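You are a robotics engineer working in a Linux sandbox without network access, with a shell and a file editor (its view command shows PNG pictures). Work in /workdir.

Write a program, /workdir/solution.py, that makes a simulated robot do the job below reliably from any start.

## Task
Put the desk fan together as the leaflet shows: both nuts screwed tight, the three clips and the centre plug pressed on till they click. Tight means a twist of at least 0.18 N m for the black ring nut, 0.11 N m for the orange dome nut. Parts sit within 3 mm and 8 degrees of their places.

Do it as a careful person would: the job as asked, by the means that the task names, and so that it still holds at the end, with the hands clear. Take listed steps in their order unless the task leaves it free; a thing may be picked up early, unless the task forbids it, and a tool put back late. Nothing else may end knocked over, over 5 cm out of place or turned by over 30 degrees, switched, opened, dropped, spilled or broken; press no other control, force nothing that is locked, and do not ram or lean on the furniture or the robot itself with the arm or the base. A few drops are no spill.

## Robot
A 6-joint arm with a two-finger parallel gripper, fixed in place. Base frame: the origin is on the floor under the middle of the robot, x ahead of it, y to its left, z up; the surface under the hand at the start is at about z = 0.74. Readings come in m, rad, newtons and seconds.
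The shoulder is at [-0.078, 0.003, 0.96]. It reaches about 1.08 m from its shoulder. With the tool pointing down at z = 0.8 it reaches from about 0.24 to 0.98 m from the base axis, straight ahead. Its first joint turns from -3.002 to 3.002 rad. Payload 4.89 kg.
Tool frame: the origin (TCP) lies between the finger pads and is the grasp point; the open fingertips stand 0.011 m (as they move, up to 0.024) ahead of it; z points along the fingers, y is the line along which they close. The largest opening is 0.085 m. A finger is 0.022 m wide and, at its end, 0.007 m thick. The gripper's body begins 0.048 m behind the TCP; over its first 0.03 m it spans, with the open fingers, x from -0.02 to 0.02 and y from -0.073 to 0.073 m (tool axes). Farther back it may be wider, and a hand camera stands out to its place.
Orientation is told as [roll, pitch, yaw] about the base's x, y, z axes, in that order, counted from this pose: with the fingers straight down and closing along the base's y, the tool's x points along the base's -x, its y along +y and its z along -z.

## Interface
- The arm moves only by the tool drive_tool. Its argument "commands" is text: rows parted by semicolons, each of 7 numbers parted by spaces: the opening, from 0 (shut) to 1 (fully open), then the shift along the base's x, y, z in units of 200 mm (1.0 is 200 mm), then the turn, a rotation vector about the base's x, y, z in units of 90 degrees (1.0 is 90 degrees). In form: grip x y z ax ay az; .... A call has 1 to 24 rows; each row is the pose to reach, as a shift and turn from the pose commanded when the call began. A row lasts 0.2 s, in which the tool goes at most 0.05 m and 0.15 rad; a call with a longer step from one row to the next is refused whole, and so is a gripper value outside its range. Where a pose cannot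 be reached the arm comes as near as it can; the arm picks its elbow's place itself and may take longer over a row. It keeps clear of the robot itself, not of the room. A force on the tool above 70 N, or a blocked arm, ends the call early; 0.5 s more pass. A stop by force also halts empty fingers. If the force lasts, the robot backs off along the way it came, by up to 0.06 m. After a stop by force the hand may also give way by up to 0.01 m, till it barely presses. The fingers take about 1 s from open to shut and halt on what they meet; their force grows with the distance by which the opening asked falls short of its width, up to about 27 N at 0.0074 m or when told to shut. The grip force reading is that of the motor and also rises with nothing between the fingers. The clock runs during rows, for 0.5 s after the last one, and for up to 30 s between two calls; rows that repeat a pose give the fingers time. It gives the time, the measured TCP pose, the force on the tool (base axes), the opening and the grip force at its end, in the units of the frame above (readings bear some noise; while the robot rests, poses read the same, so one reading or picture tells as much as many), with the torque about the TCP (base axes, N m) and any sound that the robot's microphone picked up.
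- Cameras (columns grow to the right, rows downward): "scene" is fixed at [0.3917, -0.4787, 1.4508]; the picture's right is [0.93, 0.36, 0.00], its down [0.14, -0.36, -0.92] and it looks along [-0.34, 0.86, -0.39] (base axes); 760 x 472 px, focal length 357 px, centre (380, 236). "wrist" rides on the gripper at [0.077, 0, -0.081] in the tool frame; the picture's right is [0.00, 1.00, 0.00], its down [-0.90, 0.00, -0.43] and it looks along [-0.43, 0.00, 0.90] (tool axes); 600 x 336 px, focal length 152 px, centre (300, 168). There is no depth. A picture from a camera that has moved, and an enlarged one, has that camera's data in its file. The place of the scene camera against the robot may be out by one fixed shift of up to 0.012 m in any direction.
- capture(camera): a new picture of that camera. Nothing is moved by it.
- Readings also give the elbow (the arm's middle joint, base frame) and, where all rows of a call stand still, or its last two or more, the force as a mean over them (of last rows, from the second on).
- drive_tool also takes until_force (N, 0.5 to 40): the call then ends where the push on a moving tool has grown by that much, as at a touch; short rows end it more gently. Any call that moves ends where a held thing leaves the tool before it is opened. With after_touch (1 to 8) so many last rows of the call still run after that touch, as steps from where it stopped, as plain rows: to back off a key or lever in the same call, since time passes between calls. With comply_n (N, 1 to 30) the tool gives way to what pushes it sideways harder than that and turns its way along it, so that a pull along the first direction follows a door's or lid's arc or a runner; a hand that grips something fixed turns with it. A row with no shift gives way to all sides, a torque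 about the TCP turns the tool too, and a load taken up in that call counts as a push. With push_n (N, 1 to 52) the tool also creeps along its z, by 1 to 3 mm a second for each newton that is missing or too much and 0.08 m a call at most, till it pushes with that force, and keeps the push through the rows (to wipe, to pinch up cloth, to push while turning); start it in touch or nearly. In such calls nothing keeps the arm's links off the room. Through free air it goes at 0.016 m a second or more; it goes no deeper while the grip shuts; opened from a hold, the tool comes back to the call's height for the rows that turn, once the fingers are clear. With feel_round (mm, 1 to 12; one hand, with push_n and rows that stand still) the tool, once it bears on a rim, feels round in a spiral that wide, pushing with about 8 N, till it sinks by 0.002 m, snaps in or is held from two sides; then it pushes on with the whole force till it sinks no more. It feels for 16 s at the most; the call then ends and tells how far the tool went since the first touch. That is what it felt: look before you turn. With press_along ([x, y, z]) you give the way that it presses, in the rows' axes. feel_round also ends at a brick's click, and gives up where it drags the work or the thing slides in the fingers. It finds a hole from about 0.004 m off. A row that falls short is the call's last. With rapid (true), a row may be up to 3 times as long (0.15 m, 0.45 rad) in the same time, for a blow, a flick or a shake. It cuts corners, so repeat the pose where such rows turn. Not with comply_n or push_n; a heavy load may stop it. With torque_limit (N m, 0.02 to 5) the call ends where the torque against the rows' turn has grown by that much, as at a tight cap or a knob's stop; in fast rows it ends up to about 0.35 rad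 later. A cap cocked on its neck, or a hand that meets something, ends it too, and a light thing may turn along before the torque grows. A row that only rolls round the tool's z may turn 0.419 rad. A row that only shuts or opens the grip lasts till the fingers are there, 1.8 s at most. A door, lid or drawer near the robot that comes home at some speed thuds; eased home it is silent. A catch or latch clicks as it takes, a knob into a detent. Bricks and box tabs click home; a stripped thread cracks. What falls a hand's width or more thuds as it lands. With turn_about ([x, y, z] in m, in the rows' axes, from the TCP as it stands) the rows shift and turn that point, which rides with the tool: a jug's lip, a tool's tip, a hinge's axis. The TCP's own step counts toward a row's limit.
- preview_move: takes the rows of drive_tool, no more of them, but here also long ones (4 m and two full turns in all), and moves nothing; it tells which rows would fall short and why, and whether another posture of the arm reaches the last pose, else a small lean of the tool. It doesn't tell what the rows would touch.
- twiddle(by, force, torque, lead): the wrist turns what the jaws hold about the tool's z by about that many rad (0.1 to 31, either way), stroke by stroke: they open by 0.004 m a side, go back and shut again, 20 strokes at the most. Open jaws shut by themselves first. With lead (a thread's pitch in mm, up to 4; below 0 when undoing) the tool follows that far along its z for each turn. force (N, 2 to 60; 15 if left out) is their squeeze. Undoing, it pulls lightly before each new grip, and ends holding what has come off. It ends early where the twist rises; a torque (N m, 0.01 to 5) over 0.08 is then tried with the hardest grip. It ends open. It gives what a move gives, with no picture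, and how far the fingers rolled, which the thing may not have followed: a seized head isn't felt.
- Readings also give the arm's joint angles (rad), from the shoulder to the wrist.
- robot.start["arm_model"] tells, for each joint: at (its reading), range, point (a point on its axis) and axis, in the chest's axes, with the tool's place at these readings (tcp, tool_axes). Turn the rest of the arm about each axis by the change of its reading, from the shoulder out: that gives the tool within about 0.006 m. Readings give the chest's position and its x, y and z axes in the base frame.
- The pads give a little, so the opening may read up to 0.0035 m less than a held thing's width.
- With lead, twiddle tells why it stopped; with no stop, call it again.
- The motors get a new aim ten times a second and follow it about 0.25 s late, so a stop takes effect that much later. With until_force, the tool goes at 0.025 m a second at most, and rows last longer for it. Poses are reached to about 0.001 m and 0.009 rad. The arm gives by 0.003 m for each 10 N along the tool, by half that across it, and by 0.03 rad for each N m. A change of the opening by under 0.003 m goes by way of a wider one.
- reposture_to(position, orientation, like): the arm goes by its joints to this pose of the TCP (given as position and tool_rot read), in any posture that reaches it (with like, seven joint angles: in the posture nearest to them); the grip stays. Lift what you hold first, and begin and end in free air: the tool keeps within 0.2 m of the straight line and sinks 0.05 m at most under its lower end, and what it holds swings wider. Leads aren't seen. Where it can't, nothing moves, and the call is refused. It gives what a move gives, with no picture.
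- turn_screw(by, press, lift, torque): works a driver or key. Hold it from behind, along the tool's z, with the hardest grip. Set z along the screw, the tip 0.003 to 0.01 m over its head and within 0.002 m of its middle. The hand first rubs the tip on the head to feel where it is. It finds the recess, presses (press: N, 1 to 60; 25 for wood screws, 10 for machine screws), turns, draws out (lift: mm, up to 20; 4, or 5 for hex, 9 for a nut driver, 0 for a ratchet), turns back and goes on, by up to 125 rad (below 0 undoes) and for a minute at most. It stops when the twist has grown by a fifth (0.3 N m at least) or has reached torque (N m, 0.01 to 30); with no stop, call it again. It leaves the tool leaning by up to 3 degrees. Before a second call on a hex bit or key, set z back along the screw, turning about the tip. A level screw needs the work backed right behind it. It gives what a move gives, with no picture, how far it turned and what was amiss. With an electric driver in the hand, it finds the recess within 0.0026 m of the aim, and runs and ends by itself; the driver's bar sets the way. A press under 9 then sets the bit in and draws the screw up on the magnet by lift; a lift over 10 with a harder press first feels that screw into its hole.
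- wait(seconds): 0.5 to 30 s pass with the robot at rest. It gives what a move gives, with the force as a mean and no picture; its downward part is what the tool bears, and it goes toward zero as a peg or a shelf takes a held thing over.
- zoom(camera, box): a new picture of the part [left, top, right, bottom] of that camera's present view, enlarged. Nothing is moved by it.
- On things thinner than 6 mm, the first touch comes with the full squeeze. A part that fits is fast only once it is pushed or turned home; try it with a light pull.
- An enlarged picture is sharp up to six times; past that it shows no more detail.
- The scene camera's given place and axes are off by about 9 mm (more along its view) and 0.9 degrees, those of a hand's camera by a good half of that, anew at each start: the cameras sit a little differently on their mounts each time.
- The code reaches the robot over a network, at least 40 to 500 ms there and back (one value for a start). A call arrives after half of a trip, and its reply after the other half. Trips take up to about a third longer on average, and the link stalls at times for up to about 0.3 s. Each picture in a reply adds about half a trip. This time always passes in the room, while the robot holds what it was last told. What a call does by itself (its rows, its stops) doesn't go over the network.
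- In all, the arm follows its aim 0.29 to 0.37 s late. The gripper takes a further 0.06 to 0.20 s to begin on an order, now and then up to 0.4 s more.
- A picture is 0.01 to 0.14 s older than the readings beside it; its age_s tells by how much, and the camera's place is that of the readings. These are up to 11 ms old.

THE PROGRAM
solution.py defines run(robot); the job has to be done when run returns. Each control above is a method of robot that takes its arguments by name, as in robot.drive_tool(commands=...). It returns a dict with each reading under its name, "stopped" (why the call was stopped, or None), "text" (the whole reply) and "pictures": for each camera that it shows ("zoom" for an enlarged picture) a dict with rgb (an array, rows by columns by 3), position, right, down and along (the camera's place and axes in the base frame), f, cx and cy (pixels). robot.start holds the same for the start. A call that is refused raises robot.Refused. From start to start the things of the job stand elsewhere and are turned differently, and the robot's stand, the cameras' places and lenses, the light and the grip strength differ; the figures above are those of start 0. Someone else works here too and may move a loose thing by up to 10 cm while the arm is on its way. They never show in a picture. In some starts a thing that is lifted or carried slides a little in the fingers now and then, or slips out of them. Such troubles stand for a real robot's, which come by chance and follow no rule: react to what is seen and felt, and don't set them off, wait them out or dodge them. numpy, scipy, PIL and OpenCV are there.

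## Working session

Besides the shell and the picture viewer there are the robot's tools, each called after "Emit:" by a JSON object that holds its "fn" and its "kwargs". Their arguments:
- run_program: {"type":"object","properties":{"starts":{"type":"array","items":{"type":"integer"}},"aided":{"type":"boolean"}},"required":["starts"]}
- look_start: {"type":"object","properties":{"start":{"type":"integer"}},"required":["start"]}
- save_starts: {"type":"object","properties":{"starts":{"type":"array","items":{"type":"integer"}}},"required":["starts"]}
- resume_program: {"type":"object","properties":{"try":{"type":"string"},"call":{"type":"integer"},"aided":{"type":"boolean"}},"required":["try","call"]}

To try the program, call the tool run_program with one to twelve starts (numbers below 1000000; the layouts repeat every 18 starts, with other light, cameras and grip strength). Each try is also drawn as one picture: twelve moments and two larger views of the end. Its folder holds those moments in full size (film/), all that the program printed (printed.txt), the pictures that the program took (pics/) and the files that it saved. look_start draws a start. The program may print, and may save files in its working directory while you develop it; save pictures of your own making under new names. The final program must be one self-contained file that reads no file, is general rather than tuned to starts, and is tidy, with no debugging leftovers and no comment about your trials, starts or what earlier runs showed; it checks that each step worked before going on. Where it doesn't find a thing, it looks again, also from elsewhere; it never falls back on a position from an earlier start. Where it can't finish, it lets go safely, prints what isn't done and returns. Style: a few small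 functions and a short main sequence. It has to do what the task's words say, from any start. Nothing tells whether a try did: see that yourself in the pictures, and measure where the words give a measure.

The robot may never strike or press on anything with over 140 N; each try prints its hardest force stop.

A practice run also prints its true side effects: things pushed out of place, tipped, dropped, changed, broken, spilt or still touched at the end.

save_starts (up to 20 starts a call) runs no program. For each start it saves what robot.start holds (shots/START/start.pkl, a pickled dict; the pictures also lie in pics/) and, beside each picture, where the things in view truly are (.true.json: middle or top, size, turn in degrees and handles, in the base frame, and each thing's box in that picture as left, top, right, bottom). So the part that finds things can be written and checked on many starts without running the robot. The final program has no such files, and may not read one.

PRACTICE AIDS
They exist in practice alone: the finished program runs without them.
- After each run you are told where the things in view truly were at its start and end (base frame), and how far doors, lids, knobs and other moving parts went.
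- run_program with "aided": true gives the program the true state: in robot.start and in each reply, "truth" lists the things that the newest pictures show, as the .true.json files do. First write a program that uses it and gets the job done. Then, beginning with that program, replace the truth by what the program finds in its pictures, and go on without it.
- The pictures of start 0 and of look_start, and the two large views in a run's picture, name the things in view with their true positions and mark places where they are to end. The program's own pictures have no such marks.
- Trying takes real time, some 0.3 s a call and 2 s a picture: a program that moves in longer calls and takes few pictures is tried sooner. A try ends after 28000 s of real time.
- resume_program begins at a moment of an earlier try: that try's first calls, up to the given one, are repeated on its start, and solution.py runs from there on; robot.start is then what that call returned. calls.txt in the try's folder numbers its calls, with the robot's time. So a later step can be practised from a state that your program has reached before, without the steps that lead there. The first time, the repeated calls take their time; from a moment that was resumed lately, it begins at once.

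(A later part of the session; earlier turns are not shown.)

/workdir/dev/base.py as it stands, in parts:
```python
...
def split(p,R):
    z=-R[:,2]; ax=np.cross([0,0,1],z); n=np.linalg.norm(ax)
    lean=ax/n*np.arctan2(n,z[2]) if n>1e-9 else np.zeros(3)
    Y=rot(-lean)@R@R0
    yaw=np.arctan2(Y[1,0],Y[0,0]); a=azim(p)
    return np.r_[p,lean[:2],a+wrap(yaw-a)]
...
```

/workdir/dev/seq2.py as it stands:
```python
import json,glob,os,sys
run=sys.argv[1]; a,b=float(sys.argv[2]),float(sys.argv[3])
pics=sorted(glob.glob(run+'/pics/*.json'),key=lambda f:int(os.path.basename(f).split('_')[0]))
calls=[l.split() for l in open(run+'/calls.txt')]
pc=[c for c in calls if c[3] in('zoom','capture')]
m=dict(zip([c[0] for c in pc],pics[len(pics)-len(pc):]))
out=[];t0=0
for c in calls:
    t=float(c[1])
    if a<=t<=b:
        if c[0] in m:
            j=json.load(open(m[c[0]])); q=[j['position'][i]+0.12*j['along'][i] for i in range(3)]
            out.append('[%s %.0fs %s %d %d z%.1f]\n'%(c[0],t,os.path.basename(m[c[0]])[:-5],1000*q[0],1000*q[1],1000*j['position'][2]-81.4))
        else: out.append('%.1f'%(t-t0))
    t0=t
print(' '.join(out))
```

```bash
cd /workdir; ls runs/042_start238/film; ls runs/042_start238/pics | grep scene | head -40; python3 dev/seq2.py runs/042_start238 0 5000 | head -120
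```

```text
00_0s.png
01_46s.png
02_78s.png
03_119s.png
04_171s.png
05_217s.png
06_306s.png
07_382s.png
08_532s.png
09_739s.png
10_822s.png
11_958s.png
000_scene.json
000_scene.png
3.0 [2 4s 002_wrist 142 438 z1119.4]
 3.0 [4 7s 005_wrist 368 558 z1055.8]
 [5 8s 006_zoom 368 558 z1055.8]
 [6 8s 007_zoom 368 558 z1055.8]
 2.5 [8 12s 009_zoom 378 564 z1119.0]
 5.5 [10 18s 012_zoom 345 623 z843.6]
 4.7 [12 23s 015_zoom 454 535 z841.9]
 4.8 [14 28s 018_zoom 361 644 z962.3]
 3.9 [16 32s 020_zoom 459 556 z959.0]
 4.5 [18 37s 023_zoom 374 596 z930.5]
 3.3 [20 41s 025_zoom 412 563 z918.6]
 4.3 [22 46s 028_wrist 107 535 z1015.7]
 4.1 [24 50s 030_wrist 402 498 z1012.8]
 5.1 [26 56s 033_wrist 508 733 z1014.4]
 5.0 [28 62s 036_wrist 688 526 z1012.1]
 6.0 [30 68s 039_wrist 182 643 z908.5]
 3.1 [32 72s 041_zoom 183 645 z911.7]
 6.1 [34 78s 044_zoom 174 692 z911.3]
 10.1 [36 89s 047_zoom 251 611 z827.7]
 3.3 1.4 1.8 [40 96s 052_zoom 250 611 z802.6]
 3.1 1.9 4.2 [44 106s 058_zoom 439 507 z935.2]
 4.5 1.5 1.4 1.4 1.4 3.2 [51 119s 067_zoom 439 507 z865.5]
 3.4 2.0 2.4 [55 128s 072_zoom 381 565 z905.7]
 2.6 [57 131s 074_zoom 381 571 z944.2]
 3.8 [59 135s 077_wrist 290 404 z835.8]
 3.1 [61 139s 079_zoom 285 394 z836.3]
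 5.7 [63 145s 082_zoom 289 438 z837.2]
 9.2 [65 155s 085_zoom 286 397 z791.7]
 3.3 1.4 2.5 [69 162s 089_zoom 285 399 z767.2]
 2.2 2.0 4.1 [73 171s 094_zoom 383 565 z911.9]
 3.8 1.4 2.8 [77 180s 099_zoom 383 564 z852.7]
 2.1 1.6 1.6 2.0 2.3 [83 190s 106_zoom 383 565 z887.8]
 3.0 2.1 1.5 1.8 3.9 1.9 [90 205s 115_zoom 406 608 z850.0]
 4.2 1.4 2.5 4.0 2.2 [96 220s 122_zoom 406 607 z849.0]
 4.3 2.3 4.0 2.3 [101 233s 128_zoom 406 609 z847.0]
 4.2 1.8 4.0 1.6 [106 245s 134_zoom 406 608 z845.3]
 4.3 1.4 1.4 2.5 4.1 1.6 [113 261s 142_zoom 406 607 z847.0]
 4.2 1.8 4.1 2.7 [118 274s 148_zoom 406 609 z844.9]
 4.3 1.4 1.4 2.5 4.1 2.2 [125 291s 156_zoom 406 609 z843.9]
 4.3 1.4 1.5 1.7 1.8 1.8 [132 304s 163_zoom 425 579 z844.6]
 1.9 14.4 3.0 [136 324s 169_zoom 412 564 z884.2]
 3.0 [138 327s 171_zoom 414 560 z944.9]
 4.6 [140 332s 173_wrist 1 433 z876.7]
 2.8 [142 336s 175_zoom 4 436 z877.8]
 6.1 [144 342s 178_zoom -30 467 z878.9]
 9.4 [146 352s 180_zoom -4 418 z802.3]
 3.7 1.4 1.8 [150 359s 184_zoom -5 426 z770.3]
 2.5 2.2 5.6 [154 370s 189_zoom 382 570 z926.3]
 2.3 1.5 1.3 1.4 2.2 [160 379s 195_zoom 382 569 z912.6]
 3.1 1.6 [163 384s 199_zoom 382 569 z922.0]
 2.2 5.2 [166 392s 202_zoom 383 569 z880.1]
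 2.9 2.1 2.2 [170 400s 206_zoom 379 570 z919.1]
 2.6 [172 403s 209_zoom 381 572 z941.5]
 4.0 [174 408s 211_wrist 546 409 z829.6]
 3.0 [176 411s 213_zoom 547 405 z831.0]
 5.2 [178 417s 215_zoom 553 445 z828.2]
 9.3 [180 427s 218_zoom 539 410 z795.2]
 3.5 1.4 1.8 [184 434s 222_zoom 543 410 z766.6]
 2.3 2.0 4.4 [188 443s 226_zoom 382 570 z911.8]
 2.1 1.3 2.8 [192 450s 231_zoom 382 569 z898.3]
 2.3 1.6 1.6 1.9 1.6 [198 459s 237_zoom 382 569 z937.9]
 3.1 2.4 1.4 2.3 4.0 2.8 [205 476s 245_zoom 406 611 z894.1]
 4.3 1.3 1.9 4.1 1.7 [211 490s 251_zoom 407 610 z894.2]
 4.3 1.8 4.1 1.8 [216 502s 257_zoom 406 610 z891.7]
 4.4 1.6 4.0 1.8 [221 514s 262_zoom 407 611 z890.6]
 4.3 1.4 1.8 4.0 1.5 [227 528s 268_zoom 407 610 z890.5]
 4.3 1.3 1.8 4.0 1.6 [233 541s 275_zoom 407 610 z890.2]
 4.3 1.4 1.4 1.4 1.3 2.3 4.2 1.8 [242 560s 284_zoom 405 609 z889.8]
 2.8 13.3 2.7 [246 579s 289_zoom 375 587 z935.9]
 2.5 [248 582s 291_zoom 374 587 z950.7]
 3.8 [250 586s 293_wrist 582 667 z912.8]
 3.0 [252 590s 295_zoom 587 669 z912.2]
 6.4 [254 597s 298_zoom 634 653 z911.0]
 11.2 [256 608s 300_zoom 595 651 z836.9]
 3.6 2.9 [259 615s 303_zoom 598 653 z809.2]
 3.0 2.0 4.3 [263 625s 307_zoom 392 563 z951.3]
 3.2 1.3 3.2 [267 633s 312_zoom 388 564 z911.7]
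 3.7 2.0 2.4 [271 642s 316_zoom 388 561 z953.1]
 2.8 [273 645s 318_zoom 389 562 z967.0]
 4.8 [275 650s 320_wrist 710 382 z823.9]
 2.7 [277 654s 322_zoom 705 387 z824.4]
 5.1 [279 659s 324_zoom 699 426 z825.0]
 7.7 [281 668s 327_zoom 707 438 z779.5]
 3.5 1.7 [284 673s 330_zoom 709 432 z752.9]
 2.3 2.2 4.5 3.1 1.6 2.0 4.6 [292 694s 338_zoom 397 611 z965.4]
 4.7 [294 699s 340_wrist 696 394 z823.4]
 2.6 [296 702s 342_zoom 698 390 z824.5]
 5.0 [298 708s 345_zoom 680 356 z824.1]
 6.5 [300 715s 347_zoom 675 357 z797.6]
 3.5 1.5 1.7 [304 722s 351_zoom 677 357 z767.7]
 2.3 2.0 5.0 [308 732s 355_zoom 407 461 z937.5]
 3.3 1.4 1.4 1.5 1.4 4.7 1.8 2.0 2.6 [318 752s 366_zoom 407 464 z929.8]
 3.0 [320 756s 368_zoom 406 558 z967.7]
 4.2 [322 760s 370_wrist 492 403 z825.3]
 3.9 [324 765s 372_zoom 487 407 z823.4]
 6.2 [326 772s 374_zoom 461 431 z822.7]
 7.8 [328 780s 377_zoom 458 416 z795.2]
 3.6 1.3 1.4 1.8 [333 788s 382_zoom 461 416 z768.9]
 2.4 2.0 6.5 1.8 [338 802s 387_zoom 509 646 z937.8]
 3.2 1.4 1.4 4.8 1.8 2.0 2.5 [346 819s 395_zoom 506 645 z930.3]
 3.0 [348 823s 398_zoom 425 595 z969.3]
 4.6 [350 828s 400_wrist 675 359 z821.5]
 2.6 [352 831s 402_zoom 671 360 z823.7]
 5.1 [354 836s 404_zoom 640 335 z823.8]
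 9.2 [356 846s 406_zoom 621 350 z796.1]
 3.5 1.9 [359 852s 409_zoom 621 351 z768.4]
 2.3 2.0 5.8 [363 863s 413_zoom 292 643 z937.9]
 3.2 1.3 4.6 1.9 1.9 2.3 [370 878s 421_zoom 289 639 z930.4]
 3.0 [372 882s 423_zoom 380 593 z967.6]
 4.1 [374 887s 425_wrist 602 445 z836.5]
 2.6 [376 890s 427_zoom 600 446 z836.1]
 5.1 [378 895s 429_zoom 636 464 z834.5]
 10.9 1.8 [381 908s 432_zoom 617 416 z806.5]
 3.8 2.5 [384 915s 436_zoom 608 417 z776.2]
 2.3 2.2 4.9 [388 925s 440_zoom 388 570 z900.6]
 2.1 3.4 [391 931s 443_zoom 387 568 z887.2]
 4.0 2.2 2.0 2.7 1.3 6.0 1.6 1.6 2.4 [401 955s 453_zoom 380 567 z967.2]
 2.1
```

View /workdir/runs/042_start238/film.png

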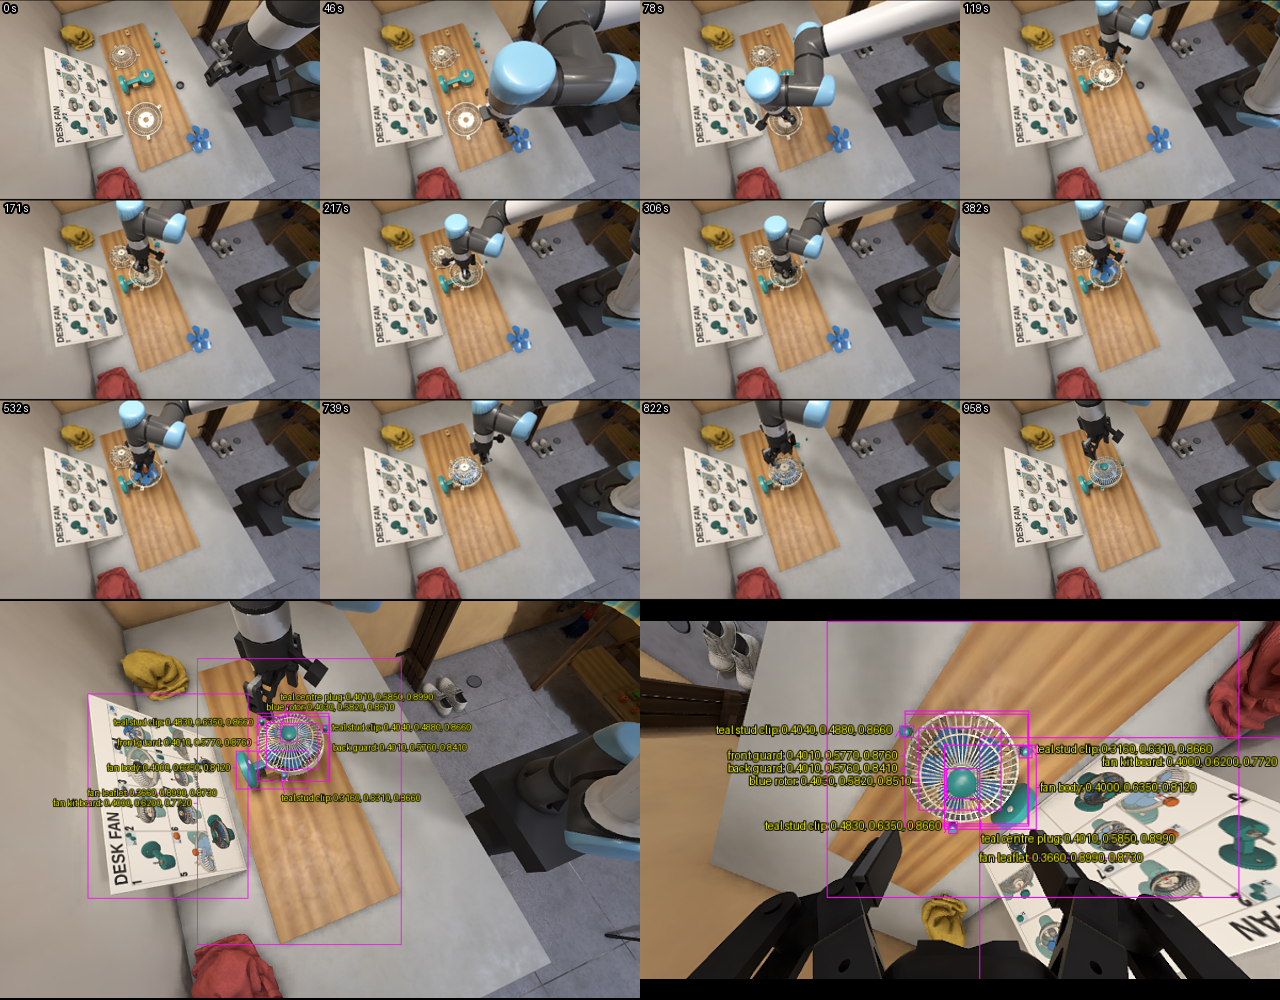

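```bash
cd /workdir; python3 - <<'EOF'
import cv2, numpy as np, glob
fs=sorted(glob.glob('runs/042_start238/film/*.png')); a=cv2.imread(fs[0],0); H,W=a.shape; k=W/320
x0,x1,y0,y1=[int(v*k) for v in (52,98,95,143)]
for f in fs[1:]:
    b=cv2.imread(f,0); (dx,dy),r=cv2.phaseCorrelate(np.float32(a[y0:y1,x0:x1]),np.float32(b[y0:y1,x0:x1])); print(f[-12:],'%.2f %.2f px'%(dx,dy),end='; ')
print(a.shape)
tiles=[]
for s in range(228,240):
    im=cv2.imread(f'runs/042_start{s}/film.png'); p=sorted(glob.glob(f'runs/042_start{s}/pics/*_zoom.png'),key=lambda f:int(f.split('/')[-1].split('_')[0]))
    t=cv2.imread(sorted(glob.glob(f'runs/042_start{s}/film/*.png'))[-1]); t=im[620:980,640:1280]; t=cv2.resize(t,(480,270),interpolation=cv2.INTER_AREA)
    cv2.putText(t,str(s),(5,22),0,0.8,(0,0,255),2); tiles.append(t)
cv2.imwrite('/tmp/ends.png',np.vstack([np.hstack(tiles[i:i+3]) for i in range(0,12,3)]))
EOF
cmp solution.py runs/042_start239/solution.py && echo "solution.py is the file last run"; grep -nE "open\(|pickle|truth|DBG|time\.sleep|start [0-9]" solution.py; python3 -m pyflakes solution.py 2>/dev/null; head -22 solution.py
```

```text
m/01_46s.png 0.02 -0.02 px; m/02_78s.png 0.02 -0.00 px; /03_119s.png 0.03 -0.01 px; /04_171s.png 0.03 -0.01 px; /05_217s.png 0.03 -0.01 px; /06_306s.png 0.03 -0.01 px; /07_382s.png 0.02 -0.01 px; /08_532s.png 0.04 -0.01 px; /09_739s.png 0.01 -0.01 px; /10_822s.png 0.03 -0.01 px; /11_958s.png -0.00 0.01 px; (400, 640)
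solution.py is the file last run
"""Puts the desk fan together: back guard, ring nut, rotor, dome nut, front guard, three clips, centre plug.

Every part is found by fitting its known shape to the edges in pictures of the wrist camera: where it lies,
in the fingers, and again on the fan, to check the step. Lengths are in metres, shapes in millimetres.
"""
from collections import namedtuple
from itertools import product

import cv2
import numpy as np
from scipy.optimize import least_squares
from scipy.spatial.transform import Rotation

MM = 1e-3
X, Y, Z = np.eye(3)
SIDES = np.array([X, Y, -X, -Y])
rad = np.radians

# ---------------------------------------------------------------- geometry


def rot(vector):
```

View /tmp/ends.png

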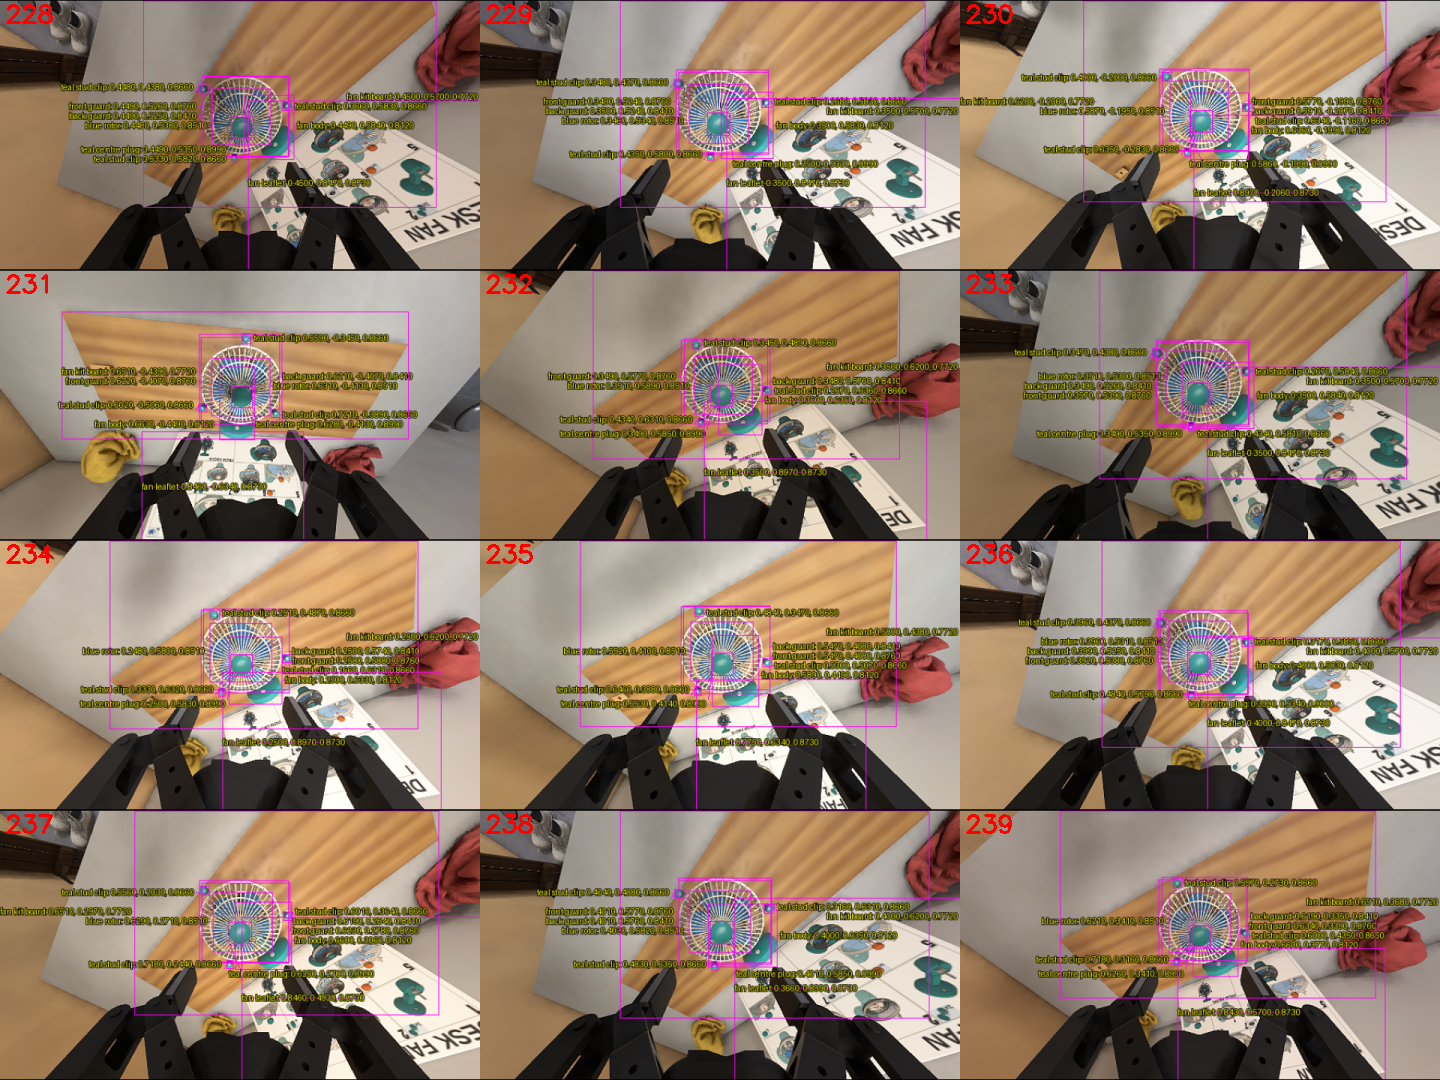

